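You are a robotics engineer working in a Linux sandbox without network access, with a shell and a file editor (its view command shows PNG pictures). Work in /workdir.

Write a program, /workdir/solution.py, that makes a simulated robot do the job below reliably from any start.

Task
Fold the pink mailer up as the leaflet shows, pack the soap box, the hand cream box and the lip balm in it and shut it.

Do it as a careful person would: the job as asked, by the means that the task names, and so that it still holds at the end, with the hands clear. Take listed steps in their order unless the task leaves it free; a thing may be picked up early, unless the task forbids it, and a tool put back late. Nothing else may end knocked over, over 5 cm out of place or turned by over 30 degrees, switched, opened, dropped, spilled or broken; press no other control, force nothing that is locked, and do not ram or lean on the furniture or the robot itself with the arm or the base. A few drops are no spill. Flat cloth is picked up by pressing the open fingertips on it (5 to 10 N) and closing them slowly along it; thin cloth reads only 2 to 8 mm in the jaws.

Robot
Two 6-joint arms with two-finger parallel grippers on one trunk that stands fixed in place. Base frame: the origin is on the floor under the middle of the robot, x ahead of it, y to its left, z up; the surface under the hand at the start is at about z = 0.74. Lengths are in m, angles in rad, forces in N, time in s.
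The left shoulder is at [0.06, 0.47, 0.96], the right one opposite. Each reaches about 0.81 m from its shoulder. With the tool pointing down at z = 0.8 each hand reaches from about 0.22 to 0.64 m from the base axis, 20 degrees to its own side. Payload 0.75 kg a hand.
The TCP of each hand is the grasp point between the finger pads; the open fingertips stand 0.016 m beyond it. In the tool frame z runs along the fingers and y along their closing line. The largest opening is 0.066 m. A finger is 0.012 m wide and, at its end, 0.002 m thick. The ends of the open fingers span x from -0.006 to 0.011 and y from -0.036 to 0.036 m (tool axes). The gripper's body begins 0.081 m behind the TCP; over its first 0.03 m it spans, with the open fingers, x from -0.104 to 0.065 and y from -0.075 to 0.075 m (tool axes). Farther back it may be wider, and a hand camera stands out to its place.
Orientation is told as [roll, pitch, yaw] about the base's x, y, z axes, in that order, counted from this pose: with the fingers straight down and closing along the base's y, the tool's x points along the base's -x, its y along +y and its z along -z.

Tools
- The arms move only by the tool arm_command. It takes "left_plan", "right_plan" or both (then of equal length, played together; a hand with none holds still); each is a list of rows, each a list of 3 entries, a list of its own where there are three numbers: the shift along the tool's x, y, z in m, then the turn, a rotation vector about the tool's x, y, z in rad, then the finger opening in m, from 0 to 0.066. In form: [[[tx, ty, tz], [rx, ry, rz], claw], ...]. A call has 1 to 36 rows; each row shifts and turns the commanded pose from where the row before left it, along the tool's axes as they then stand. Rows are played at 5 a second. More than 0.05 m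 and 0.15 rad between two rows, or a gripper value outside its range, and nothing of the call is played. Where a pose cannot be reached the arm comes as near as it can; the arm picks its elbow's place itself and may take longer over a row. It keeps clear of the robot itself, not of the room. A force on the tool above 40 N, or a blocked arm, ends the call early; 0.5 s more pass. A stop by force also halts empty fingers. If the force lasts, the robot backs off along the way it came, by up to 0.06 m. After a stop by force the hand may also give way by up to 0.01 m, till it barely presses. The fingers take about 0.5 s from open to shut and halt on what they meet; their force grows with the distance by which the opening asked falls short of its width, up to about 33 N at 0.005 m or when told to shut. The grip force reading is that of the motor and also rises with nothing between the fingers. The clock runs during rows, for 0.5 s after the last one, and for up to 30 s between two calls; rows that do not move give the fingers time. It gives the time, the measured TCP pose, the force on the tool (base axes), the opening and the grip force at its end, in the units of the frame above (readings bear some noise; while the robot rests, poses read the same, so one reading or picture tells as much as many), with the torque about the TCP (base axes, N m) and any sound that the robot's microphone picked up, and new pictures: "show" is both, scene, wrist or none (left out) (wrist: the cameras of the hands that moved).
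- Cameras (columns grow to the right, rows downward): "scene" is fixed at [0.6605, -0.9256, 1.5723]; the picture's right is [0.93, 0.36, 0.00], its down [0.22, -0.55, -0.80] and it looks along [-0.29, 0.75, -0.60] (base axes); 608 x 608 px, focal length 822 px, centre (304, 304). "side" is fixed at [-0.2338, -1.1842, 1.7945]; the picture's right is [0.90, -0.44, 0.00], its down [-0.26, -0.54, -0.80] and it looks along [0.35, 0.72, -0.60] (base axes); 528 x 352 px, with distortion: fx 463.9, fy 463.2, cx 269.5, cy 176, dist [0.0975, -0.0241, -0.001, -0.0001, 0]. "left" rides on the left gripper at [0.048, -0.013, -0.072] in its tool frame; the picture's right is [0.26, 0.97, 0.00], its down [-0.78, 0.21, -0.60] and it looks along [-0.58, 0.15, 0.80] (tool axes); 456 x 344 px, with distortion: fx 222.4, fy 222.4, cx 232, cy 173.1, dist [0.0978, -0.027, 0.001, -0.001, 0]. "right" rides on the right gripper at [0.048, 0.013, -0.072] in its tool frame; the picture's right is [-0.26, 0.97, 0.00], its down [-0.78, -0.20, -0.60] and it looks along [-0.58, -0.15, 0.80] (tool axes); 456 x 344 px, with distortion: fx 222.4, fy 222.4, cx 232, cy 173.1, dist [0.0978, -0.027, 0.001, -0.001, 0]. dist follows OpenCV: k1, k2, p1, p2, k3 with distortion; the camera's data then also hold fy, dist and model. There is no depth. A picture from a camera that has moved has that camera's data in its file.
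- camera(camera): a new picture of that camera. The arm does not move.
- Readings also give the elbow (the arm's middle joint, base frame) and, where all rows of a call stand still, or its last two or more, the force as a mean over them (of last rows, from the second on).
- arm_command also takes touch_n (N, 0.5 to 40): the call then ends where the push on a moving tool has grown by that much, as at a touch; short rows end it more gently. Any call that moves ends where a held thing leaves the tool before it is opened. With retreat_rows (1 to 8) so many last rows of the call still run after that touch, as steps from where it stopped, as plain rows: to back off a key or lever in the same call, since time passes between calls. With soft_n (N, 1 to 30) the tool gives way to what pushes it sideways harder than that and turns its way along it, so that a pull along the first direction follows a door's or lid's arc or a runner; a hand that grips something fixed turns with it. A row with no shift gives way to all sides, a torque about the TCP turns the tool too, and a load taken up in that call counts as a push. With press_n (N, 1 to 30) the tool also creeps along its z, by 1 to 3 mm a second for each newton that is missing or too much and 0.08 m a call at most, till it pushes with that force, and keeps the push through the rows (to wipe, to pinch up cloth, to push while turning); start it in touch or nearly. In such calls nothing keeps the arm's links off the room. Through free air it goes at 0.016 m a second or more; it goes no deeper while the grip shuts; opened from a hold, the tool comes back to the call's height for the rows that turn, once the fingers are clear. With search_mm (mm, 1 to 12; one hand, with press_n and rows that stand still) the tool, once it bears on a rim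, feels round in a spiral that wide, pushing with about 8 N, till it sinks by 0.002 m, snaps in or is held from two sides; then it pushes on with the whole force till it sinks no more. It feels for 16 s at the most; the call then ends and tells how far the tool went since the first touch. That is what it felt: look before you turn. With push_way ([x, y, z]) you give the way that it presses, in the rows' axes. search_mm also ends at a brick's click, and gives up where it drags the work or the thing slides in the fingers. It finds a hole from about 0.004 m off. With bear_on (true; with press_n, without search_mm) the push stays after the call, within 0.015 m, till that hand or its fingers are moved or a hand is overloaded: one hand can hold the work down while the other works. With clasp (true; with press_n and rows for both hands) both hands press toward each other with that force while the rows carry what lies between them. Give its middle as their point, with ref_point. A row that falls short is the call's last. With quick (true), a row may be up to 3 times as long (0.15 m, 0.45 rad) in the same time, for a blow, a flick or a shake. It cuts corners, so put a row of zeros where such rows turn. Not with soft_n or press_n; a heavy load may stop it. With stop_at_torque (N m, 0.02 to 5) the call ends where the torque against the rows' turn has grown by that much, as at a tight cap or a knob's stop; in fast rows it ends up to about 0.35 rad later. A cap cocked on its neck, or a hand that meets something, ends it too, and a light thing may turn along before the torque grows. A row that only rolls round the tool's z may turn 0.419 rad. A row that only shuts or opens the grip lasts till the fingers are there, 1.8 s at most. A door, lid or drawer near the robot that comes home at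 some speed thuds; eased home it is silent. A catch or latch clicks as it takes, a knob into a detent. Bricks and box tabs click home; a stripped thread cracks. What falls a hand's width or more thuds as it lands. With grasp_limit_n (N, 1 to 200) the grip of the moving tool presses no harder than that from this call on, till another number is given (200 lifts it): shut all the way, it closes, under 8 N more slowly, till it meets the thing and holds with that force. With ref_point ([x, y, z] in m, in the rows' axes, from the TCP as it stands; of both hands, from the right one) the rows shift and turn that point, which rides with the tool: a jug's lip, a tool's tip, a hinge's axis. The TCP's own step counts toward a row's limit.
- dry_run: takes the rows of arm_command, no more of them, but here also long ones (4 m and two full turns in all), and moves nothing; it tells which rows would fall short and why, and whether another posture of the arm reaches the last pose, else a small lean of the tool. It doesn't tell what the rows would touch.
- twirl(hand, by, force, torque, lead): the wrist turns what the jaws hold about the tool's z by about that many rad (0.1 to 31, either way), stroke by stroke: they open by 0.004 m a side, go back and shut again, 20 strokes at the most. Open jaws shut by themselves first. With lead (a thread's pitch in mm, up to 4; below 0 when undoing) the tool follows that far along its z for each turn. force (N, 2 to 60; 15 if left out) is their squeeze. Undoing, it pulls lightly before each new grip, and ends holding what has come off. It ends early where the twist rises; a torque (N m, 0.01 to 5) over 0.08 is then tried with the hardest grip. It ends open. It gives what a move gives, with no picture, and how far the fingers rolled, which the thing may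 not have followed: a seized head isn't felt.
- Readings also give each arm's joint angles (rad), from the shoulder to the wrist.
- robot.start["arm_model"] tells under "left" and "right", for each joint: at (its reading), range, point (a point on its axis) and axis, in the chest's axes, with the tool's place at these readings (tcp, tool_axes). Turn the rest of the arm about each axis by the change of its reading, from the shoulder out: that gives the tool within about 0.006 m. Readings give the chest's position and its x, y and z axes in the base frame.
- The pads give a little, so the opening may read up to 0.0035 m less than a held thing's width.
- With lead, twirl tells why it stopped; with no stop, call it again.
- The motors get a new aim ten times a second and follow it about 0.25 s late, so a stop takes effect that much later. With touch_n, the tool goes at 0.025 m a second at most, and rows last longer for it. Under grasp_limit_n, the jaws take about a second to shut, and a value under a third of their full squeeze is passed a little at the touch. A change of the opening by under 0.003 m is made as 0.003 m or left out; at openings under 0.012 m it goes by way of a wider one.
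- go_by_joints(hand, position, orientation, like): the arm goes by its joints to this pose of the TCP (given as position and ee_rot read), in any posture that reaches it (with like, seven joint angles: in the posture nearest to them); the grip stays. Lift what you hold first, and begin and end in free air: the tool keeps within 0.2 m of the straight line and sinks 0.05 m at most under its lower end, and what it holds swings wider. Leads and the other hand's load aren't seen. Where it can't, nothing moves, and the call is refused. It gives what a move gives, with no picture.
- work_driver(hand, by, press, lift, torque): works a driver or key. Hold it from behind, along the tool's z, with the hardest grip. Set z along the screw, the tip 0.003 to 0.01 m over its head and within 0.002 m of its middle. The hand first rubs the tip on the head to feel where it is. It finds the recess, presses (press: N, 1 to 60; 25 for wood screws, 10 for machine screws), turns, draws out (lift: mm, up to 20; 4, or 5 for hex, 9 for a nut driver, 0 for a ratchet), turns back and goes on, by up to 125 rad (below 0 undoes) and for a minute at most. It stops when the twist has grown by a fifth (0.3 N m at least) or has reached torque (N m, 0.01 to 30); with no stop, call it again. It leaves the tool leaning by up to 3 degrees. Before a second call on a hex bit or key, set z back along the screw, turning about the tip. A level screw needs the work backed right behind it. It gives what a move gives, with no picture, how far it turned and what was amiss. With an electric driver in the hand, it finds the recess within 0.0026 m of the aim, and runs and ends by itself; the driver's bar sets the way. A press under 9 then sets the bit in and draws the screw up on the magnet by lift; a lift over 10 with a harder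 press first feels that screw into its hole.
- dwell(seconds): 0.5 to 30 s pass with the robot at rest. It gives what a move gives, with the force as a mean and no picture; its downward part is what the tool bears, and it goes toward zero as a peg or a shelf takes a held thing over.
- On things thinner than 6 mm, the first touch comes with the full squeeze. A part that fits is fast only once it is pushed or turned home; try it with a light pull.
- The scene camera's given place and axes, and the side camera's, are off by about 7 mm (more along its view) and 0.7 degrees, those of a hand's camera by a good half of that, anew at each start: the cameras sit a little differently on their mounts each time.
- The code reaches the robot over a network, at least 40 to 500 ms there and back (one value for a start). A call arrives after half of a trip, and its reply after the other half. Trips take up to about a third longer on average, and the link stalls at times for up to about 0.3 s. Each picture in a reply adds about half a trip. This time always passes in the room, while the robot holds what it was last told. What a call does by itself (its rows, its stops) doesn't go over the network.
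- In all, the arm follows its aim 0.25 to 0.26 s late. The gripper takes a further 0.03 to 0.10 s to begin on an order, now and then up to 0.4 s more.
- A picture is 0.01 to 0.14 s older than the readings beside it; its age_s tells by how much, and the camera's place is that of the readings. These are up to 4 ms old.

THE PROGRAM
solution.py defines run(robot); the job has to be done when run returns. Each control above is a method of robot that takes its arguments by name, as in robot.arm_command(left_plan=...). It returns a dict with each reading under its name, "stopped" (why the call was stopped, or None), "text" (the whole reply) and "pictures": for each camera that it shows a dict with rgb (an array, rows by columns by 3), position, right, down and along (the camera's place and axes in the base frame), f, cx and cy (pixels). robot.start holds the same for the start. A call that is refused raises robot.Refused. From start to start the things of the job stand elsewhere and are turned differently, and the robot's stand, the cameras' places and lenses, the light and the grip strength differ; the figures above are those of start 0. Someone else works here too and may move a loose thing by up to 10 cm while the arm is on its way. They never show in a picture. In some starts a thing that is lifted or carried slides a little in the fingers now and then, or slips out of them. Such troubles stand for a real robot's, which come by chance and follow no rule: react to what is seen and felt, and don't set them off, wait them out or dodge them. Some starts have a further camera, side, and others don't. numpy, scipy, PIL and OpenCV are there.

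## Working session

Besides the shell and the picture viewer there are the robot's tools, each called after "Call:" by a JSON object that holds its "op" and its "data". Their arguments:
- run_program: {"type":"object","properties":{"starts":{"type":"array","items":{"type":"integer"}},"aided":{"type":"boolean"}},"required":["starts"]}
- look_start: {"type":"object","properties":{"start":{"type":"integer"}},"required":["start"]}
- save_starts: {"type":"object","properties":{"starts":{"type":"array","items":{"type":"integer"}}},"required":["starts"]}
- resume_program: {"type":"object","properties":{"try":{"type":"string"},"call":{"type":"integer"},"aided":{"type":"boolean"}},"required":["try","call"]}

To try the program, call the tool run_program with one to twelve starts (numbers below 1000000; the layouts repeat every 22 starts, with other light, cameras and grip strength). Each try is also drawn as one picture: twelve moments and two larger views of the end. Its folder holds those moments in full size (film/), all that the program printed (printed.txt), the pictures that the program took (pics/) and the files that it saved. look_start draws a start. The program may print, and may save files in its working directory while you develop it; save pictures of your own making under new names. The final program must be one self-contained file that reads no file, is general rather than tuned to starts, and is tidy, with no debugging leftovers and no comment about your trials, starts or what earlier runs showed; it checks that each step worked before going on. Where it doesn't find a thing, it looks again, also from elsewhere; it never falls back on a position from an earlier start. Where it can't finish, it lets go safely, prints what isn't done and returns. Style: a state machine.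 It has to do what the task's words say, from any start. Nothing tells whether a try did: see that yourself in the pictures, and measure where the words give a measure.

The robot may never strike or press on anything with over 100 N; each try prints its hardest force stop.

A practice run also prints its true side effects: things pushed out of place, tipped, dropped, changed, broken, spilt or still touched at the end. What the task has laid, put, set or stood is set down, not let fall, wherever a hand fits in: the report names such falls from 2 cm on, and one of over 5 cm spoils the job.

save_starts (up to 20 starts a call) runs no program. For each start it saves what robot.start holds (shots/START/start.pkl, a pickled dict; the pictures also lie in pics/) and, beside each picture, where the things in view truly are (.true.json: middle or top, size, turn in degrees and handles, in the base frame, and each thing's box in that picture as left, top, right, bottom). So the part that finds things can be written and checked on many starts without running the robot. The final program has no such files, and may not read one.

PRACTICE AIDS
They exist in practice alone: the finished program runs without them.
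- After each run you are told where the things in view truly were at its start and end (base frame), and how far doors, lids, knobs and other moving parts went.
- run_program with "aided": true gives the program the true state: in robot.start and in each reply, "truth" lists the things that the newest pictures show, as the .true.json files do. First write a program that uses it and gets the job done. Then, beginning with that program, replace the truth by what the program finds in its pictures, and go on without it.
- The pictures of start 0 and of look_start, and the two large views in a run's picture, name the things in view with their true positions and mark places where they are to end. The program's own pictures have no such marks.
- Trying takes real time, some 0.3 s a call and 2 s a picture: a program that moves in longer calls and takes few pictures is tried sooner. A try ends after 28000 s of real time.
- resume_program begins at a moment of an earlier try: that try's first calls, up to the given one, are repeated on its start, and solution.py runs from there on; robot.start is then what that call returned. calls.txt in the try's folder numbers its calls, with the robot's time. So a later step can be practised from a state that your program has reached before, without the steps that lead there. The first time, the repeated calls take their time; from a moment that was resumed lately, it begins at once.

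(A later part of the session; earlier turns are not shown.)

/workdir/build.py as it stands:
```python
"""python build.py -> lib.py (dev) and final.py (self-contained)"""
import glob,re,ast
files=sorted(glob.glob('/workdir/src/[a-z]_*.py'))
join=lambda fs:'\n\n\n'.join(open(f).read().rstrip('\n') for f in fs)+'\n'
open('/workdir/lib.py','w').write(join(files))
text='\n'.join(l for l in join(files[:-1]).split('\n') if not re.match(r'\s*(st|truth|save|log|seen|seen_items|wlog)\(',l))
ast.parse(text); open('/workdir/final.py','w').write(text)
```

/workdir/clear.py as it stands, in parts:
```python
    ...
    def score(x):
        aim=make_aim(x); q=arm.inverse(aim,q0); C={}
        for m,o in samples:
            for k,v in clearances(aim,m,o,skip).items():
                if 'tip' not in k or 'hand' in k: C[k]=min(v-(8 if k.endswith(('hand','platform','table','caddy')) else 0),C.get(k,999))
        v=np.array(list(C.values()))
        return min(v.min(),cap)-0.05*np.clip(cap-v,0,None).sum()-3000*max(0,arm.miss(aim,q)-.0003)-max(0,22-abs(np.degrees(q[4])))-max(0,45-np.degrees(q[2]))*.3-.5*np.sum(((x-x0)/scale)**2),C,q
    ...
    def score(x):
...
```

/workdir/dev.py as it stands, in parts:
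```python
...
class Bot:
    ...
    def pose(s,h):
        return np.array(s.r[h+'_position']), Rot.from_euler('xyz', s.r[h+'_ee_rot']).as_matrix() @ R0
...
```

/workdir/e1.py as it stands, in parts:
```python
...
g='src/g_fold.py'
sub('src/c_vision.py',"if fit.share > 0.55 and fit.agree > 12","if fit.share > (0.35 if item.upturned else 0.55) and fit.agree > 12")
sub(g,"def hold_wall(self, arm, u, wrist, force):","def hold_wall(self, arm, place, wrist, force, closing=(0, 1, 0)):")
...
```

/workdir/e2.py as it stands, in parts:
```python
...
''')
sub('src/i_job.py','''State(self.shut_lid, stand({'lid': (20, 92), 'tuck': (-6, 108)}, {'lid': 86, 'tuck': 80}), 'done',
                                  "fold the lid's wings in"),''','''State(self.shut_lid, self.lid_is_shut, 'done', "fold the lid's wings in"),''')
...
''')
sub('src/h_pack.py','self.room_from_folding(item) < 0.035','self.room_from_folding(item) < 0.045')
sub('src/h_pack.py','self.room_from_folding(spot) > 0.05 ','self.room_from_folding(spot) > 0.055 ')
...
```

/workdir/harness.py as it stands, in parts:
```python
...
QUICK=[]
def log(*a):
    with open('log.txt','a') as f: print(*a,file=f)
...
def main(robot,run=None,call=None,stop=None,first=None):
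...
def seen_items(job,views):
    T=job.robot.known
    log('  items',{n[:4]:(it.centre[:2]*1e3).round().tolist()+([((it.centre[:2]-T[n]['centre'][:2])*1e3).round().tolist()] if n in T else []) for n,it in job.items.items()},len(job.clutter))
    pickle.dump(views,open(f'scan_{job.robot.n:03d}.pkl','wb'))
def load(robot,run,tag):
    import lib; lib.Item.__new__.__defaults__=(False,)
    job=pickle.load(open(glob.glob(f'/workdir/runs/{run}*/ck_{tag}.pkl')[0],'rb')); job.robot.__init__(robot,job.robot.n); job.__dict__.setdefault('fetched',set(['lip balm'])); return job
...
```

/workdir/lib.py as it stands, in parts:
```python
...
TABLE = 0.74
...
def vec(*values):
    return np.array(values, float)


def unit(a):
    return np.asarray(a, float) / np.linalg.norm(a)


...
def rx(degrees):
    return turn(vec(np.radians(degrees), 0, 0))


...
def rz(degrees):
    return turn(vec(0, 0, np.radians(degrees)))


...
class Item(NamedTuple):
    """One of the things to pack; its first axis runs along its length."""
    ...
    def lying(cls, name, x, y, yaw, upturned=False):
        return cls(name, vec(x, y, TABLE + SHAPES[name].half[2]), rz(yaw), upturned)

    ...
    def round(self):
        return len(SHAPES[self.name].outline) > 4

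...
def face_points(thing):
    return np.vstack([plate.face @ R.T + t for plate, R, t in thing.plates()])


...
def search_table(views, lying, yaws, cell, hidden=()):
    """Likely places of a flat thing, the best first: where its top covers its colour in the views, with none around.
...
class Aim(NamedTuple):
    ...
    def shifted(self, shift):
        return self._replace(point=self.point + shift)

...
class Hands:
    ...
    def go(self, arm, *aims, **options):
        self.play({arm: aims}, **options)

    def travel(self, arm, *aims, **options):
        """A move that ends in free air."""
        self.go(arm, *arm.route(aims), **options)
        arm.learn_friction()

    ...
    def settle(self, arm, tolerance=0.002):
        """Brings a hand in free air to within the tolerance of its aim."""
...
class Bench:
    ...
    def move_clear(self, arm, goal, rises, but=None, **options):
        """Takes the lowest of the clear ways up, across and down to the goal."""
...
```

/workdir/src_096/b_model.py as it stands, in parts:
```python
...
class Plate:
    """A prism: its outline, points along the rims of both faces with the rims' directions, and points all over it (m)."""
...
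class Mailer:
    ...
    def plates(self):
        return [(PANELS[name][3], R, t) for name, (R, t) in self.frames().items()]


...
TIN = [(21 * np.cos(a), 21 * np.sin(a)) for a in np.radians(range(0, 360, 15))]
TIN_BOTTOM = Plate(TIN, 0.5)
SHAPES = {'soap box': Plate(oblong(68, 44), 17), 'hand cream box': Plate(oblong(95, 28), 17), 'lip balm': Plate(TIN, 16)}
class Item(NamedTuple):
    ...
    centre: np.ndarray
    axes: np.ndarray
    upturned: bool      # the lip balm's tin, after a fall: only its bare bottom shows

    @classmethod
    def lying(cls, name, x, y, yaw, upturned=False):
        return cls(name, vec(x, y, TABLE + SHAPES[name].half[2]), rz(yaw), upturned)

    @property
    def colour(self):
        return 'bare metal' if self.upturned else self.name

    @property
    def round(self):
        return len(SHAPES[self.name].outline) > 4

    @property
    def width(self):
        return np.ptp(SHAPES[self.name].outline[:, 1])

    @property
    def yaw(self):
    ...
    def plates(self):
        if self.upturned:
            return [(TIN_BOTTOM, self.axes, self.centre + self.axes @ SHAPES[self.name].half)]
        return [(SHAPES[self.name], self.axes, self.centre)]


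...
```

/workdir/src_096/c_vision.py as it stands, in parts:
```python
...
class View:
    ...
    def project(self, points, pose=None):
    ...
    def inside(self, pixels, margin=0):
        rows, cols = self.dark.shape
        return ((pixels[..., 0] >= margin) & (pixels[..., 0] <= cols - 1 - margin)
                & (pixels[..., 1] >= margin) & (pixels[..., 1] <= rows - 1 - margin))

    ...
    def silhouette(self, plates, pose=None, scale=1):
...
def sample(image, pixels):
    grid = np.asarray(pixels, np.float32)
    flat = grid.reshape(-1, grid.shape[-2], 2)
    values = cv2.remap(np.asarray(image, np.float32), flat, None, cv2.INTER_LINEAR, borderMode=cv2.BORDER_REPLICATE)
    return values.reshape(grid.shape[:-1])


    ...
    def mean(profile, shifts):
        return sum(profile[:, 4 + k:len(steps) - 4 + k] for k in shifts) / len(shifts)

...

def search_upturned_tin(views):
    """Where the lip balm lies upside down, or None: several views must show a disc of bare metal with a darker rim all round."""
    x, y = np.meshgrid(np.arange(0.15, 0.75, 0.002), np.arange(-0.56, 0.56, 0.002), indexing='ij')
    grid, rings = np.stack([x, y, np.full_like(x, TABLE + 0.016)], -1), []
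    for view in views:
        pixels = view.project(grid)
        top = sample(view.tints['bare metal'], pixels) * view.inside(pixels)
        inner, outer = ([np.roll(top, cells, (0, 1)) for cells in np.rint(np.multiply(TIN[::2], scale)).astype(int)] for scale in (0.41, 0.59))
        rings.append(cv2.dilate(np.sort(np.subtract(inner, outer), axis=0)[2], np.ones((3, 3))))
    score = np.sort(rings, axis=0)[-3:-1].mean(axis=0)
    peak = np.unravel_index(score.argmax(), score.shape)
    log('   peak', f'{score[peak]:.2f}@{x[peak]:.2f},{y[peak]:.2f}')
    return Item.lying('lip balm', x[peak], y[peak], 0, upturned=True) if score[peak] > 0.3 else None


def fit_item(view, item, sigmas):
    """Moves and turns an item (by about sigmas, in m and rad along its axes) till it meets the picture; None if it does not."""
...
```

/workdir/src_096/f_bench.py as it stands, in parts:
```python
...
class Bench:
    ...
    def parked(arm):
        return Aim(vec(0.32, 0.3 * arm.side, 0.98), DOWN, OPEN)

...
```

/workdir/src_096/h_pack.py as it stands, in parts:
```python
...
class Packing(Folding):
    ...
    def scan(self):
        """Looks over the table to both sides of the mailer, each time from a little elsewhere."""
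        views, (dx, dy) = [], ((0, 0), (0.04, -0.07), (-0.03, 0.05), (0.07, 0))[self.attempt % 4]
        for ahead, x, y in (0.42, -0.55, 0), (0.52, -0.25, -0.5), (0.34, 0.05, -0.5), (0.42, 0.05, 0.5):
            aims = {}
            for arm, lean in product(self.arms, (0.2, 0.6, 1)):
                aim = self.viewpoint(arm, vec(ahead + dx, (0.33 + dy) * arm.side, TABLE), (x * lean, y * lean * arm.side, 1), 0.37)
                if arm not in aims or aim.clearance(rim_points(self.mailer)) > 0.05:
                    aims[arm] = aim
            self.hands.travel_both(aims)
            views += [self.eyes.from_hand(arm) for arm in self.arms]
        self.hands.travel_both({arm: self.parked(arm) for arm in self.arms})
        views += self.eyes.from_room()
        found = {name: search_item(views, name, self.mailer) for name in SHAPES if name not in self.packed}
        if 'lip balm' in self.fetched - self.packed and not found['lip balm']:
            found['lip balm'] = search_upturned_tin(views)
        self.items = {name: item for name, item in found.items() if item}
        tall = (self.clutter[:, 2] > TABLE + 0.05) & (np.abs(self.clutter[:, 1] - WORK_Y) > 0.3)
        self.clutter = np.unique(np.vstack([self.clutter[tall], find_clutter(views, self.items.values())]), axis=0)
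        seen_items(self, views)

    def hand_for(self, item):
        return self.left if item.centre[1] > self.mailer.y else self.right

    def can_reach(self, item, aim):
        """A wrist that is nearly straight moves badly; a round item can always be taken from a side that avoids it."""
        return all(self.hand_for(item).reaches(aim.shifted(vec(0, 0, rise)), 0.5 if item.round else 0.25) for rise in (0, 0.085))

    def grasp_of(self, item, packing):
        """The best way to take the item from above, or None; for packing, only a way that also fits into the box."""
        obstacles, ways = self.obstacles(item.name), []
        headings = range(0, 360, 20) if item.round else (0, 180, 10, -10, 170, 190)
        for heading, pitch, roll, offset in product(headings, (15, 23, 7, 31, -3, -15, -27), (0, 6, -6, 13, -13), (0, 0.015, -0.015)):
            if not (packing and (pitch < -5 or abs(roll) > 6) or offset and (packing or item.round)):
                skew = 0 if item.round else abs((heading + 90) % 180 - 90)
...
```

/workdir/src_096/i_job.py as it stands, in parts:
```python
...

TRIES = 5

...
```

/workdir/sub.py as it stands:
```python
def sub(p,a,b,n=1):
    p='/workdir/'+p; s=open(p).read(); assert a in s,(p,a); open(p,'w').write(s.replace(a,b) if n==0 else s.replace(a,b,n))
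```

View /workdir/v/m.png

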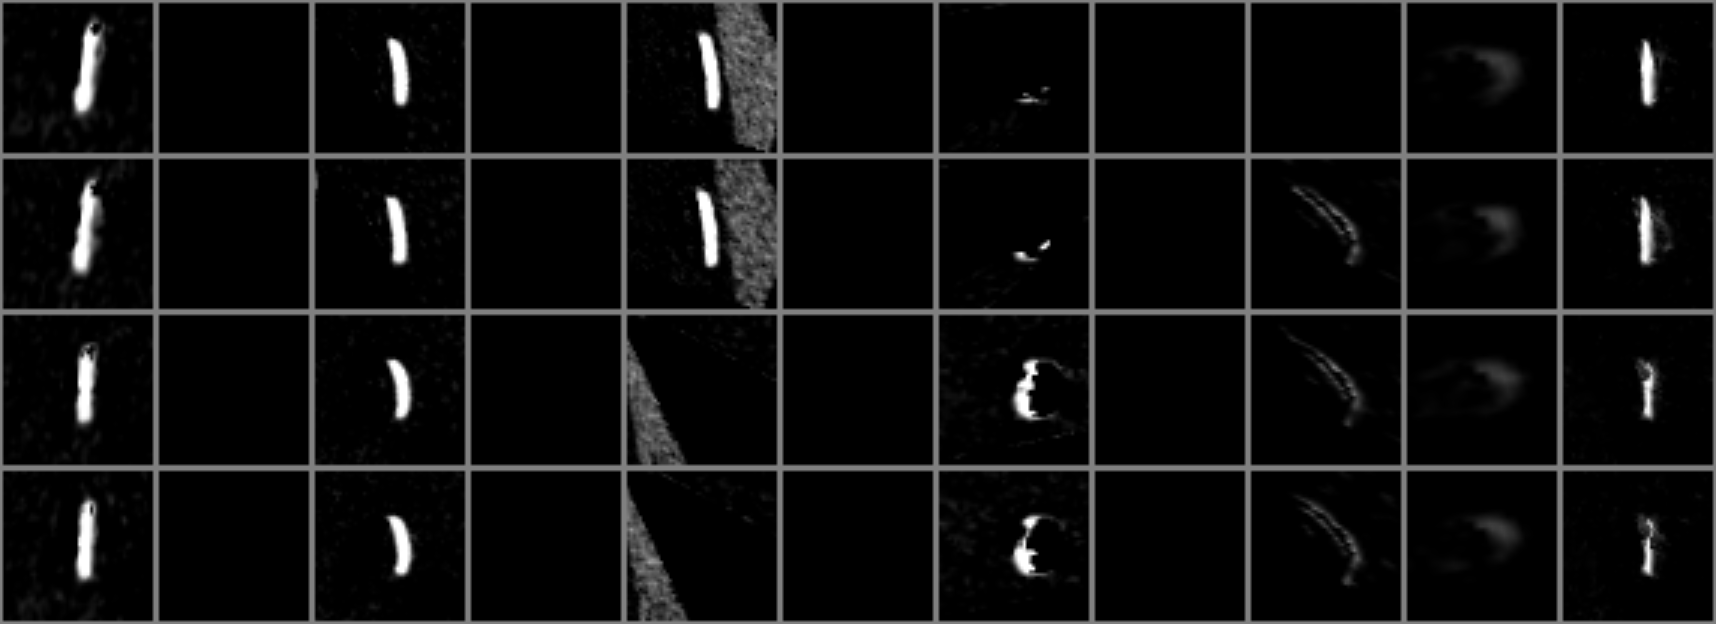

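```bash
cd /workdir; cat > /tmp/e.py <<'E'
from sub import sub
sub('src/c_vision.py','''def search_upturned_tin(views):
    """Where the lip balm lies upside down, or None: several views must show a disc of bare metal with a darker rim all round."""
    x, y = np.meshgrid(np.arange(0.15, 0.75, 0.002), np.arange(-0.56, 0.56, 0.002), indexing='ij')
    grid, rings = np.stack([x, y, np.full_like(x, TABLE + 0.016)], -1), []
''','''def table_grid(height):
    x, y = np.meshgrid(np.arange(0.15, 0.75, 0.002), np.arange(-0.56, 0.56, 0.002), indexing='ij')
    return np.stack([x, y, np.full_like(x, TABLE + height)], -1)


def search_standing_tin(views):
    """Where the lip balm stands on its rim, or None: from above, its lid is a short purple bar. Its third axis points out of the lid."""
    grid, votes = table_grid(0.034), 0
    for view in views:
        pixels = view.project(grid)
        votes += sample(view.marks['lip balm'] & ~view.dark, pixels) * view.inside(pixels)
    bars, count = ndimage.label(votes > 1.3, np.ones((3, 3)))
    for points in sorted((grid[bars == bar + 1] for bar in range(count)), key=len, reverse=True):
        (x, y), sides, angle = cv2.minAreaRect(np.float32(points[:, :2]))
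        log('   bar', round(x, 3), round(y, 3), np.multiply(sides, 1000), len(points))
        if 0.028 < max(sides) < 0.052 and 0.003 < min(sides) < 0.016:
            tins = [Item('lip balm', vec(x, y, TABLE + 0.021), rz(angle + 90 * np.argmax(sides)) @ rx(lean), False) for lean in (90, -90)]
            return max(tins, key=lambda tin: sum(unit(view.pose[0] - tin.centre) @ tin.axes[:, 2] * view.inside(view.project(tin.centre))
                                                 * np.mean(sample(view.tints['lip balm'], view.project(face_points(tin))) - 0.6)
                                                 for view in views if view.arm))
    return None


def search_upturned_tin(views):
    """Where the lip balm lies upside down, or None: several views must show a disc of bare metal with a darker rim all round."""
    grid, rings = table_grid(0.016), []
''')
sub('src/c_vision.py','''    log('   peak', f'{score[peak]:.2f}@{x[peak]:.2f},{y[peak]:.2f}')
    return Item.lying('lip balm', x[peak], y[peak], 0, upturned=True) if score[peak] > 0.3 else None
''','''    log('   peak', f'{score[peak]:.2f}', grid[peak] * 1000)
    return Item.lying('lip balm', *grid[peak][:2], 0, upturned=True) if score[peak] > 0.3 else None
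''')
E
PYTHONPATH=. python /tmp/e.py; python build.py; cat > t49.py <<'E'
import sys,pickle,glob,numpy as np,cv2,time
import harness, lib
from lib import *
out=[]
lib.log=lambda *a: out.append(a)
for f in sorted(sum((glob.glob(f'runs/{r}*/scan_*.pkl') for r in sys.argv[1:]),[])):
    views=pickle.load(open(f,'rb')); out.clear(); t=time.time()
    tin=search_standing_tin(views)
    if tin or '202' in f: print(f[5:],tin and (tin.centre*1000,tin.axes[:,2]),len(out),[a[1:] for a in out if a[-1]>15][:3],round(time.time()-t,1))
E
python t49.py 092 095 096
```

```text
095_start131/scan_724.pkl (array([ 297.2, -518.6,  761. ]), array([-0.9,  0.4,  0. ])) 2 [(0.539, 0.27, array([40.1, 35.5]), 197), (0.297, -0.519, array([30.4,  9.8]), 48)] 0.1
096_start202/scan_040.pkl None 3 [(0.561, 0.238, array([35.8, 34. ]), 208), (0.452, -0.538, array([44., 28.]), 200), (0.345, -0.485, array([23.9, 41.6]), 151)] 0.1
096_start202/scan_640.pkl None 7 [(0.448, -0.539, array([21.1, 48.3]), 151), (0.558, 0.281, array([34., 24.]), 143), (0.344, -0.473, array([20.2, 38.8]), 139)] 0.1
096_start202/scan_668.pkl None 4 [(0.45, -0.531, array([28.6, 71.6]), 299), (0.554, 0.281, array([39.8, 27.8]), 205), (0.348, -0.483, array([20.6, 38.5]), 154)] 0.1
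096_start202/scan_732.pkl None 4 [(0.448, -0.541, array([21. , 53.3]), 177), (0.554, 0.276, array([36., 24.]), 156), (0.344, -0.473, array([19.3, 38.8]), 123)] 0.1
096_start202/scan_766.pkl (array([555.9, 286.9, 761. ]), array([ 0.1, -1. ,  0. ])) 3 [(0.45, -0.531, array([28.8, 70.6]), 299), (0.348, -0.484, array([21.5, 37.6]), 150), (0.556, 0.287, array([36.7,  6.1]), 53)] 0.1
096_start202/scan_795.pkl (array([557.8, 286.3, 761. ]), array([ 0.1, -1. ,  0. ])) 3 [(0.455, -0.535, array([29.7, 60.5]), 306), (0.346, -0.483, array([20.6, 38.1]), 150), (0.558, 0.286, array([36.5,  5.4]), 47)] 0.1
096_start202/scan_819.pkl None 6 [(0.455, -0.537, array([28.9, 49.7]), 229), (0.348, -0.471, array([25.6, 53.6]), 203), (0.55, 0.287, array([13.3,  5.1]), 17)] 0.1
096_start202/scan_835.pkl None 5 [(0.453, -0.534, array([29.1, 54.6]), 238), (0.347, -0.47, array([26.5, 55.9]), 209)] 0.1
096_start206/scan_079.pkl (array([ 292.4, -511.7,  761. ]), array([-1. , -0.1,  0. ])) 2 [(0.346, 0.374, array([57.9, 43. ]), 402), (0.292, -0.512, array([15.1, 35.6]), 96)] 0.1
096_start208/scan_070.pkl (array([642.5, 167.1, 761. ]), array([ 0.2, -1. ,  0. ])) 3 [(0.389, -0.505, array([54., 18.]), 172), (0.634, 0.185, array([26., 24.]), 119), (0.642, 0.167, array([28.6,  7.8]), 43)] 0.1
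```

```bash
cd /workdir; cat > /tmp/e.py <<'E'
from sub import sub
import re
s=open('src/c_vision.py').read()
a=s.index('def search_standing_tin'); b=s.index('def search_upturned_tin')
s=s[:a]+'''def search_standing_tin(views):
    """Where the lip balm stands on its rim, or None: from above its lid is a short bar, whose face shows from one side only."""
    def faces_cameras(tin):
        pixels = [view.project(face_points(tin)) for view in views]
        return sum(unit(view.pose[0] - tin.centre) @ tin.axes[:, 2] * sample((view.tints['lip balm'] - 0.7) * ~view.dark, face) @ view.inside(face)
                   for view, face in zip(views, pixels))

    grid, votes = table_grid(0.034), 0
    for view in views:
        votes += sample(view.tints['lip balm'] * ~view.dark, view.project(grid)) * view.inside(view.project(grid))
    bars, count = ndimage.label(votes > 1.9, np.ones((3, 3)))
    for bar in range(1, count + 1):
        (x, y), sides, angle = cv2.minAreaRect(np.float32(grid[bars == bar][:, :2]))
        if 0.028 < max(sides) < 0.052 and min(sides) < 0.016:
            log('   bar', round(x, 3), round(y, 3), np.multiply(sides, 1000))
            tin = max((Item('lip balm', vec(x, y, TABLE + 0.021), rz(angle + 90 * np.argmax(sides)) @ rx(lean), False) for lean in (90, -90)),
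                      key=faces_cameras)
            if sum(fit_item(view, tin, [0.004, 0.001, 0.004, 0.01, 0.1, 0.01]) is not None for view in views) >= 2:
                return tin
    return None


'''+s[b:]
open('src/c_vision.py','w').write(s)
sub('src/b_model.py','TIN_BOTTOM = Plate(TIN, 0.5)','TIN_BOTTOM, TIN_LID = Plate(TIN, 0.5), Plate(TIN, 7)')
sub('src/b_model.py','''    @property
    def width(self):''','''    @property
    def standing(self):
        return self.round and abs(self.axes[2, 2]) < 0.3

    @property
    def width(self):''')
sub('src/b_model.py','return [(SHAPES[self.name], self.axes, self.centre)]','return [(TIN_LID if self.standing else SHAPES[self.name], self.axes, self.centre)]')
E
PYTHONPATH=. python /tmp/e.py; python build.py; cat > t49.py <<'E'
import sys,pickle,glob,numpy as np,cv2,time
import harness, lib
from lib import *
out=[]
lib.log=lambda *a: out.append(a)
n=0
for f in sorted(sum((glob.glob(f'runs/{r}*/scan_*.pkl') for r in sys.argv[1:]),[])):
    views=pickle.load(open(f,'rb')); out.clear(); t=time.time()
    tin=search_standing_tin(views); n+=1
    if tin or '202' in f: print(f[5:],tin and (tin.centre*1000,tin.axes[:,2]),' '.join(str(a[1:]) if 'bar' in a[0] else a[1] for a in out if a[1]!='0.00/0'),round(time.time()-t,1))
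print(n)
E
python t49.py 092 095 096
```

```text
096_start202/scan_040.pkl None  0.1
096_start202/scan_640.pkl None  0.1
096_start202/scan_668.pkl None (0.307, -0.312, array([33.3,  6.2])) 0.46/12 0.35/9 0.29/7 0.14/4 0.61/17 0.2
096_start202/scan_732.pkl None  0.1
096_start202/scan_766.pkl None (0.555, 0.287, array([14., 50.])) 0.45/10 0.42/11 0.40/10 0.2
096_start202/scan_795.pkl None (0.558, 0.285, array([10., 44.])) 0.48/11 0.39/9 0.40/10 1.00/4 0.2
096_start202/scan_819.pkl None (0.561, 0.287, array([38., 10.])) 0.84/16 0.48/13 0.92/11 0.50/3 0.2
096_start202/scan_835.pkl None (0.561, 0.288, array([11.8, 37.9])) 0.81/17 0.52/15 0.73/8 0.14/1 0.2
46
```

```bash
cd /workdir; cat > t50.py <<'E'
import sys,pickle,glob,numpy as np,cv2,time
import harness, lib
from lib import *
for f in sorted(sum((glob.glob(f'runs/{r}*/scan_*.pkl') for r in sys.argv[1:]),[])):
    views=pickle.load(open(f,'rb'))
    grid=table_grid(0.034)
    try: maps=np.sort([sample(view.tints['lip balm'] * ~view.dark, view.project(grid)) * view.inside(view.project(grid)) for view in views],axis=0)
    except Exception: continue
    for tag,mask in (('2nd',maps[-2]>0.8),('sum',maps[-3:].sum(0)>1.9)):
        bars,count=ndimage.label(mask,np.ones((3,3)))
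        for bar in range(1,count+1):
            (x,y),sides,angle=cv2.minAreaRect(np.float32(grid[bars==bar][:,:2]))
            if 0.026<max(sides)<0.056 and min(sides)<0.018: print(f[5:],tag,'%.3f %.3f'%(x,y),np.multiply(sides,1000),(bars==bar).sum())
E
python t50.py 08 092 095 096
```

```text
095_start131/scan_040.pkl 2nd 0.746 -0.033 [30.  4.] 27
095_start131/scan_040.pkl sum 0.744 -0.033 [42.  8.] 91
095_start131/scan_076.pkl 2nd 0.294 -0.506 [16.8 30.5] 69
095_start131/scan_076.pkl sum 0.294 -0.505 [15.2 29. ] 56
095_start131/scan_076.pkl sum 0.741 0.069 [30. 14.] 64
095_start131/scan_098.pkl 2nd 0.463 -0.155 [28.3  9.9] 53
095_start131/scan_098.pkl sum 0.743 -0.030 [48. 10.] 92
095_start131/scan_724.pkl 2nd 0.295 -0.513 [34.2 16.6] 89
095_start131/scan_724.pkl sum 0.295 -0.513 [34.1 16.4] 76
095_start131/scan_754.pkl sum 0.745 -0.035 [34.  6.] 41
095_start131/scan_784.pkl 2nd 0.536 0.005 [13.8 30. ] 79
095_start131/scan_784.pkl sum 0.536 0.005 [13.5 28.8] 74
095_start180/scan_040.pkl 2nd 0.747 -0.129 [26.  2.] 23
095_start184/scan_040.pkl 2nd 0.538 -0.078 [41.2 14.4] 108
095_start184/scan_040.pkl sum 0.538 -0.078 [38.8 13.8] 101
095_start191/scan_040.pkl 2nd 0.718 0.084 [43.  17.3] 140
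095_start191/scan_040.pkl sum 0.719 0.084 [43.1 17.5] 154
095_start195/scan_040.pkl sum 0.487 -0.547 [ 6.7 29.7] 38
096_start202/scan_668.pkl sum 0.308 -0.311 [28.3  5. ] 29
096_start202/scan_766.pkl 2nd 0.555 0.287 [50. 14.] 134
096_start202/scan_766.pkl sum 0.555 0.287 [14. 50.] 142
096_start202/scan_795.pkl 2nd 0.559 0.285 [42. 10.] 91
096_start202/scan_795.pkl sum 0.558 0.285 [10. 44.] 99
096_start202/scan_819.pkl 2nd 0.561 0.287 [ 9.2 37.9] 74
096_start202/scan_819.pkl sum 0.561 0.287 [10. 38.] 84
096_start202/scan_835.pkl 2nd 0.561 0.288 [12.  37.9] 70
096_start202/scan_835.pkl sum 0.561 0.288 [11.8 37.9] 75
096_start203/scan_040.pkl 2nd 0.742 -0.022 [28. 12.] 50
096_start203/scan_040.pkl sum 0.743 -0.012 [48.3 11.9] 83
096_start203/scan_634.pkl 2nd 0.291 -0.516 [36.  13.2] 76
096_start206/scan_040.pkl 2nd 0.686 -0.000 [33.5 17.9] 79
096_start206/scan_040.pkl sum 0.692 -0.002 [33.5  6.8] 53
096_start206/scan_040.pkl sum 0.724 0.115 [28.6 12.2] 74
096_start206/scan_079.pkl 2nd 0.293 -0.510 [32. 14.] 86
096_start206/scan_079.pkl sum 0.293 -0.509 [30. 14.] 95
096_start206/scan_107.pkl 2nd 0.487 -0.137 [34.9  5.6] 40
096_start206/scan_107.pkl 2nd 0.722 -0.017 [26.3  6.2] 40
096_start206/scan_107.pkl sum 0.487 -0.137 [31.3  5.6] 35
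096_start206/scan_107.pkl sum 0.725 0.110 [30.6 15.5] 96
096_start206/scan_107.pkl sum 0.723 -0.027 [ 9.6 42.2] 70
096_start209/scan_040.pkl 2nd 0.740 0.059 [28.6 14.1] 73
096_start209/scan_040.pkl sum 0.741 0.059 [28.6 15. ] 86
```

```bash
cd /workdir; cat > /tmp/e.py <<'E'
from sub import sub
s=open('src/c_vision.py').read()
a=s.index('def search_standing_tin'); b=s.index('def search_upturned_tin')
s=s[:a]+'''def search_standing_tin(views, mailer):
    """Where the lip balm stands on its rim, or None: from above its lid is a short bar, whose face shows from one side only."""
    def faces_cameras(tin):
        pixels = [view.project(face_points(tin)) for view in views]
        return sum(unit(view.pose[0] - tin.centre) @ tin.axes[:, 2] * sample((view.tints['lip balm'] - 0.7) * ~view.dark, face) @ view.inside(face)
                   for view, face in zip(views, pixels))

    grid, votes = table_grid(0.034), []
    for view in views:
        pixels, blind = view.project(grid), view.dark | (cv2.dilate(view.silhouette(mailer.plates()), np.ones((9, 9))) > 0)
        votes.append(sample(view.tints['lip balm'] * ~blind, pixels) * view.inside(pixels))
    bars, count = ndimage.label(np.sort(votes, axis=0)[-3:].sum(axis=0) > 1.9, np.ones((3, 3)))
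    for bar in range(1, count + 1):
        (x, y), sides, angle = cv2.minAreaRect(np.float32(grid[bars == bar][:, :2]))
        if 0.032 < max(sides) < 0.054 and min(sides) < 0.017 and x < 0.66 and abs(y) < 0.48:
            return max((Item('lip balm', vec(x, y, TABLE + 0.021), rz(angle + 90 * np.argmax(sides)) @ rx(lean), False) for lean in (90, -90)),
                       key=faces_cameras)
    return None


'''+s[b:]
open('src/c_vision.py','w').write(s)
sub('src/b_model.py','TIN_BOTTOM, TIN_LID = Plate(TIN, 0.5), Plate(TIN, 7)','TIN_BOTTOM = Plate(TIN, 0.5)')
sub('src/b_model.py','''    @property
    def standing(self):
        return self.round and abs(self.axes[2, 2]) < 0.3

    @property
    def width(self):''','''    @property
    def width(self):''')
sub('src/b_model.py','return [(TIN_LID if self.standing else SHAPES[self.name], self.axes, self.centre)]','return [(SHAPES[self.name], self.axes, self.centre)]')
sub('src/h_pack.py',"found['lip balm'] = search_upturned_tin(views)","found['lip balm'] = search_upturned_tin(views) or search_standing_tin(views, self.mailer)")
sub('src/h_pack.py','''        seen_items(self, views)
''','''        seen_items(self, views)
        if found.get('lip balm') and found['lip balm'].axes[2, 2] < 0.5:
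            self.lay_flat(self.items.pop('lip balm'))

    def lay_flat(self, tin):
        """Tips a tin that stands on its rim back onto its bottom."""
        arm, grasp, out = self.hand_for(tin), self.grasp_of(tin, False), tin.axes[:, 2]
        if grasp:
            before, beyond = (grasp._replace(point=tin.centre + out * distance + (0, 0, 0.011), gap=0) for distance in (0.03, -0.014))
            self.move_clear(arm, before.shifted(vec(0, 0, 0.04)), (0.1, 0.17, 0.25))
            self.hands.travel(arm, before, touch_n=14)
            self.hands.settle(arm)
            self.hands.go(arm, beyond, beyond.shifted(vec(0, 0, 0.04)), step=0.005)
            self.items[tin.name] = Item.lying(tin.name, *(tin.centre - 0.032 * out)[:2], 0)
''')
E
PYTHONPATH=. python /tmp/e.py; python build.py; cat > t49.py <<'E'
import sys,pickle,glob,numpy as np,cv2,time,os
import harness, lib
from lib import *
lib.log=lambda *a: None
n=0
for f in sorted(sum((glob.glob(f'runs/{r}*/scan_*.pkl') for r in sys.argv[1:]),[])):
    views=pickle.load(open(f,'rb')); t=time.time(); k=int(f[-7:-4])
    g=[g for g in sorted(glob.glob(os.path.dirname(f)+'/views_*.pkl')) if int(g[-7:-4])<k]
    if g: m=pickle.load(open(g[-1],'rb'))[1]
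    else: m=pickle.load(open(sorted(glob.glob(os.path.dirname(f)+'/ck_*.pkl'),key=lambda s:int(s.split('_')[-1][:-4]))[2],'rb')).mailer
    if m is None: continue
    tin=search_standing_tin(views,m); n+=1
    if tin: print(f[5:],tin and (tin.centre*1000,tin.axes[:,2]),search_upturned_tin(views))
print(n)
E
python t49.py 092 095 096; cat > solution.py <<'E'
import sys; sys.path.insert(0,'/workdir')
from harness import *
def run(robot):
    QUICK.append(1)
    main(robot,'096_start202',750,stop=lambda j: j.tries[j.state]>=5)
E
```

```text
096_start202/scan_766.pkl (array([557.7, 287.4, 761. ]), array([-0.1,  1. ,  0. ])) None
096_start202/scan_795.pkl (array([558. , 286.1, 761. ]), array([-0.1,  1. ,  0. ])) None
096_start202/scan_819.pkl (array([560., 288., 761.]), array([0., 1., 0.])) None
096_start202/scan_835.pkl (array([561., 289., 761.]), array([0., 1., 0.])) None
46
```

```bash
cd /workdir; cat > /tmp/e.py <<'E'
from sub import sub
sub('src/h_pack.py','''            self.hands.go(arm, beyond, beyond.shifted(vec(0, 0, 0.04)), step=0.005)
            self.items[tin.name] = Item.lying(tin.name, *(tin.centre - 0.032 * out)[:2], 0)
''','''            self.hands.go(arm, beyond, step=0.005)
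            self.items[tin.name] = Item.lying(tin.name, *(tin.centre - 0.032 * out)[:2], 0)
            self.move_clear(arm, self.parked(arm), (0.1, 0.25))
''')
sub('src/i_job.py','TRIES = 5','TRIES = 7')
E
PYTHONPATH=. python /tmp/e.py; python build.py
```

```text
(no output)
```

Call:
{"op": "resume_program", "data": {"try": "096_start202", "call": 750, "aided": true}}

```text
start 202: the program ran to its end; ended at 1793 s after 142 calls; force stops 0; side effects: none; picture: runs/097_start202/film.png
truly, at the start (base frame, m): pink mailer middle [0.327, 0.015, 0.741], turned -116.0 degrees; soap box middle [0.546, -0.252, 0.748], turned -73.0 degrees; pink mailer inside top [0.33, 0.013, 0.743], turned -116.0 degrees; hand cream box middle [0.352, -0.261, 0.748], turned 92.0 degrees; lip balm middle [0.573, 0.244, 0.748], turned -38.0 degrees; pink mailer right back ear middle [0.352, -0.131, 0.741], turned to 0.0 degrees (shut 90.0, open 0.0); pink mailer right outer wall middle [0.27, -0.102, 0.741], turned to -0.0 degrees (shut 90.0, open 0.0); pink mailer right wall top middle [0.255, -0.134, 0.741], turned to 0.0 degrees (shut 90.0, open 0.0); pink mailer right inner wall middle [0.24, -0.165, 0.741], turned to 0.0 degrees (shut 90.0, open 0.0); pink mailer left front ear middle [0.301, 0.16, 0.741], turned to -0.0 degrees (shut 90.0, open 0.0); pink mailer left outer wall middle [0.383, 0.132, 0.741], turned to -0.0 degrees (shut 90.0, open 0.0); pink mailer right lid wing middle [0.436, -0.161, 0.741], turned to 0.0 degrees (shut 90.0, open 0.0); pink mailer left wall top middle [0.399, 0.163, 0.741], turned to 0.0 degrees (shut 90.0, open 0.0); pink mailer back wall middle [0.406, -0.024, 0.741], turned to -0.0 degrees (shut 90.0,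 open 0.0); pink mailer left inner wall middle [0.414, 0.194, 0.741], turned to 0.0 degrees (shut 90.0, open 0.0); pink mailer front wall middle [0.248, 0.053, 0.741], turned to 0.0 degrees (shut 90.0, open 0.0)
truly, at the end (base frame, m): caddy handle middle [0.375, -0.405, 0.812], turned 180.0 degrees; pink mailer left wall top middle [0.411, 0.113, 0.805], turned to 88.9 degrees (shut 90.0, open 0.0); purple cap middle [0.345, -0.485, 0.754], turned 180.0 degrees; pink mailer left outer wall middle [0.411, 0.117, 0.773], turned to 89.6 degrees (shut 90.0, open 0.0); orange bottle middle [0.455, -0.465, 0.782], turned -90.0 degrees; pink mailer left lid wing middle [0.411, 0.105, 0.779], turned to 89.0 degrees (shut 90.0, open 0.0); pink mailer left inner wall middle [0.411, 0.109, 0.774], turned to 90.4 degrees (shut 90.0, open 0.0); pink mailer right wall top middle [0.407, -0.077, 0.805], turned to 88.4 degrees (shut 90.0, open 0.0); pink mailer right outer wall middle [0.407, -0.08, 0.773], turned to 89.6 degrees (shut 90.0, open 0.0); pink mailer right lid wing middle [0.408, -0.07, 0.779], turned to 87.9 degrees (shut 90.0, open 0.0); pink mailer right inner wall middle [0.407, -0.074, 0.774], turned to 92.0 degrees (shut 90.0, open 0.0); green cap middle [0.345, -0.555, 0.754], turned 180.0 degrees; purple bottle middle [0.455, -0.54, 0.782], turned -90.0 degrees; pink mailer lid middle [0.409, 0.018, 0.802], turned to 91.2 degrees (shut 90.0, open 0.0); pink mailer front wall middle [0.352, 0.019, 0.773], turned to 89.2 degrees (shut 90.0, open 0.0); pink mailer back wall middle [0.464, 0.017, 0.773], turned to 91.2 degrees (shut 90.0, open 0.0)
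truly, parts that move: pink mailer right back ear turns from 90 (shut) to 0 (open) degrees: 0 at the start, -1.1 to 134.8 on the way, 89.5 at the end; pink mailer right outer wall turns from 90 (shut) to 0 (open) degrees: -0 at the start, -0.1 to 90.5 on the way, 89.6 at the end; pink mailer right wall top turns from 90 (shut) to 0 (open) degrees: 0 at the start, 0 to 88.4 on the way, 88.4 at the end; pink mailer right inner wall turns from 90 (shut) to 0 (open) degrees: 0 at the start, -0.1 to 125.4 on the way, 92 at the end; pink mailer left front ear turns from 90 (shut) to 0 (open) degrees: -0 at the start, -17.1 to 143.2 on the way, 89.5 at the end; pink mailer left outer wall turns from 90 (shut) to 0 (open) degrees: -0 at the start, -7.3 to 90.4 on the way, 89.6 at the end; pink mailer right lid wing turns from 90 (shut) to 0 (open) degrees: 0 at the start, 0 to 89 on the way, 87.9 at the end; pink mailer left wall top turns from 90 (shut) to 0 (open) degrees: 0 at the start, 0 to 97.1 on the way, 88.9 at the end
```

```bash
cd /workdir; cut -c1-170 runs/097_start202/log.txt | head -40
```

```text
== 750 pack the lip balm (2) t=1462
   peak 0.37@0.69,-0.12
   fit 0.00/0 [0. 0. 0. 0. 0. 0.]
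   fit 0.14/4 [ 1.9 -3.9 -0.  -0.  -0.   0. ]
   fit 0.00/0 [0. 0. 0. 0. 0. 0.]
   fit 0.00/0 [0. 0. 0. 0. 0. 0.]
   fit 0.00/0 [0. 0. 0. 0. 0. 0.]
   fit 0.00/0 [0. 0. 0. 0. 0. 0.]
   fit 0.00/0 [0. 0. 0. 0. 0. 0.]
   fit 0.26/5 [-1.6  2.8  0.1 -0.   0.   0. ]
   fit 0.18/5 [-0.   2.1  0.1 -0.  -0.   0. ]
   fit 0.30/7 [ 3.5  0.3 -0.  -0.   0.   0. ]
   peak 0.21@0.46,-0.55
   fit 0.00/0 [0. 0. 0. 0. 0. 0.]
   fit 0.00/0 [0. 0. 0. 0. 0. 0.]
   fit 0.00/0 [0. 0. 0. 0. 0. 0.]
   fit 0.24/7 [ 0.5  1.5 -0.   0.   0.   0. ]
   fit 0.00/0 [0. 0. 0. 0. 0. 0.]
   fit 0.32/9 [-2.2  0.1 -0.   0.  -0.   0. ]
   fit 0.00/0 [0. 0. 0. 0. 0. 0.]
   fit 0.97/29 [11.2  7.9  0.1  0.  -0.   0. ]
   fit 0.00/0 [0. 0. 0. 0. 0. 0.]
   fit 0.00/0 [0. 0. 0. 0. 0. 0.]
   peak 0.18@0.35,-0.48
   fit 0.00/0 [0. 0. 0. 0. 0. 0.]
   fit 0.27/4 [ 4.6 -2.1  0.1  0.   0.   0. ]
   fit 0.00/0 [0. 0. 0. 0. 0. 0.]
   fit 0.00/0 [0. 0. 0. 0. 0. 0.]
   fit 0.00/0 [0. 0. 0. 0. 0. 0.]
   fit 0.46/13 [ 4.3 -1.5  0.   0.   0.   0. ]
   fit 0.00/0 [0. 0. 0. 0. 0. 0.]
   fit 0.28/8 [ 2.5  4.6  0.   0.  -0.   0. ]
   fit 0.00/0 [0. 0. 0. 0. 0. 0.]
   fit 0.47/14 [ 1.2  5.   0.1 -0.  -0.   0. ]
   peak 0.05 [ 728. -220.  756.]
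  items {'lip ': [558.0, 288.0, [-6.0, 5.0]]} 3726
   fit 1.32/25 [ 9.8 -3.4 -0.4  0.  -0.   0. ]
#777 gripped lip balm l tip [176.9 236.4   3.4] lag [-1.9 -2.5  1.1] F [ 0.6 -1.4  1.3] gap 41.0
   fit 0.00/0 [0. 0. 0. 0. 0. 0.]
  #783 SEEN 0.405 0.011 2 share 0.92 n 756 err -1 -3 0| R.top 90/84
```

```bash
cd /workdir; cat > t51.py <<'E'
import sys,pickle,glob,numpy as np,cv2,time,os
import harness, lib
from lib import *
lib.log=lambda *a: None
from multiprocessing import Pool
def one(f):
    views=pickle.load(open(f,'rb')); k=int(f[-7:-4])
    g=[g for g in sorted(glob.glob(os.path.dirname(f)+'/views_*.pkl')) if int(g[-7:-4])<k]
    if g: m=pickle.load(open(g[-1],'rb'))[1]
    else: m=pickle.load(open(sorted(glob.glob(os.path.dirname(f)+'/ck_*.pkl'),key=lambda s:int(s.split('_')[-1][:-4]))[2],'rb')).mailer
    if m is None: return ''
    out=[]
    for name in SHAPES:
        disc=name=='lip balm'
        for n,guess in enumerate(islice(search_table(views, partial(Item.lying, name), [0] if disc else range(0, 180, 6), 0.0025, m.plates() if disc or m.folds['back'] > 30 else ()), 4)):
            ds=sorted(round(1e3*np.linalg.norm(it.centre-guess.centre)) for it in (fit_item(view, guess, [0.006, 0.006, 0.001, 0.01, 0.01, 0.1]) for view in views) if it)
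            if len(ds)>=2 and (ds[1]>3 or n or len(ds)==2) or len(ds)==1: out.append(f'{name[:4]}{n}@{guess.centre[0]:.2f},{guess.centre[1]:.2f}{ds}')
    return f[5:17]+f[-8:-4]+' '+' '.join(out) if out else ''
with Pool(2) as p:
    for r in p.imap(one,sorted(sum((glob.glob(f'runs/{r}*/scan_*.pkl') for r in sys.argv[1:]),[]))):
        if r: print(r)
E
python t51.py 092 095 096
```

```text
095_start131_040 lip 1@0.70,-0.13[3] lip 2@0.54,0.18[1, 2, 4, 4, 8]
095_start131_076 soap0@0.48,-0.41[3, 5, 6, 8, 17] hand1@0.40,-0.53[6, 8] lip 3@0.54,0.18[1, 2, 4, 5]
095_start131_098 soap0@0.48,-0.41[1, 4, 4, 6, 7, 13] hand0@0.39,-0.30[4, 4, 6, 6, 6, 13] lip 2@0.54,0.18[2, 4, 10]
095_start131_724 hand0@0.40,-0.54[8] lip 3@0.55,0.27[1, 2, 2]
095_start131_754 lip 2@0.55,0.27[2, 2, 5]
095_start131_784 hand0@0.40,-0.53[3, 8] lip 2@0.55,0.27[1, 1, 6]
095_start177_040 hand0@0.45,-0.36[1, 4, 4, 4, 6] hand1@0.46,-0.52[1, 3] lip 3@0.35,-0.53[6]
095_start179_040 lip 1@0.46,-0.58[3]
095_start179_633 hand0@0.46,-0.48[1, 1]
095_start180_040 hand1@0.45,-0.49[1] lip 2@0.57,0.24[2, 3, 6]
095_start184_040 hand1@0.41,-0.54[2, 4] lip 3@0.64,-0.06[3]
095_start186_040 hand1@0.51,-0.54[3]
095_start191_607 hand0@0.41,-0.49[3]
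095_start195_040 soap0@0.34,-0.31[2, 4, 4, 4, 5, 5] hand1@0.51,-0.53[4, 6]
095_start197_040 hand0@0.42,-0.24[1, 4, 4, 5, 5, 6] hand1@0.41,-0.53[1, 4] lip 1@0.67,0.10[4]
096_start200_040 lip 3@0.66,0.27[4]
096_start201_040 hand0@0.65,-0.16[3, 4, 4, 6, 8] hand1@0.46,-0.49[1, 4] lip 1@0.46,-0.55[3] lip 2@0.69,0.21[5] lip 3@0.35,-0.49[9]
096_start202_040 hand0@0.35,-0.27[1, 4, 4, 6, 9] lip 0@0.57,0.24[1, 4, 7]
096_start202_640 hand0@0.46,-0.49[6] hand1@0.31,-0.32[2, 3, 3, 5, 6] lip 3@0.35,-0.49[4]
096_start202_668 lip 0@0.57,0.28[3, 4, 5] lip 2@0.46,-0.55[13]
096_start202_732 hand0@0.46,-0.48[5] lip 3@0.35,-0.49[4]
096_start202_766 lip 1@0.46,-0.55[14]
096_start202_795 lip 1@0.46,-0.55[13]
096_start202_819 lip 2@0.35,-0.48[3]
096_start203_040 hand1@0.40,-0.54[3] lip 0@0.65,0.05[5] lip 1@0.32,0.41[3, 3, 4, 4, 5]
096_start203_634 hand0@0.40,-0.55[4] lip 1@0.65,0.06[2]
096_start204_040 hand1@0.46,-0.48[6] lip 3@0.46,-0.54[11]
096_start205_040 hand1@0.46,-0.49[5]
096_start205_062 hand1@0.46,-0.49[3, 8]
096_start206_040 hand1@0.41,-0.53[5]
096_start206_079 hand0@0.43,-0.33[3, 5, 9, 9] hand1@0.40,-0.53[1, 5]
096_start207_040 hand1@0.45,-0.49[3] lip 1@0.60,0.24[1, 3]
096_start207_067 hand1@0.45,-0.49[4, 5] lip 3@0.60,0.23[1, 2]
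096_start208_040 hand1@0.51,-0.54[5, 6]
096_start208_070 hand1@0.50,-0.54[3, 4, 4] lip 0@0.65,0.18[3, 3]
096_start209_040 hand1@0.41,-0.54[3] lip 3@0.41,0.19[2, 3, 4]
096_start210_040 hand1@0.46,-0.49[2] lip 0@0.56,0.32[1, 4, 4]
```

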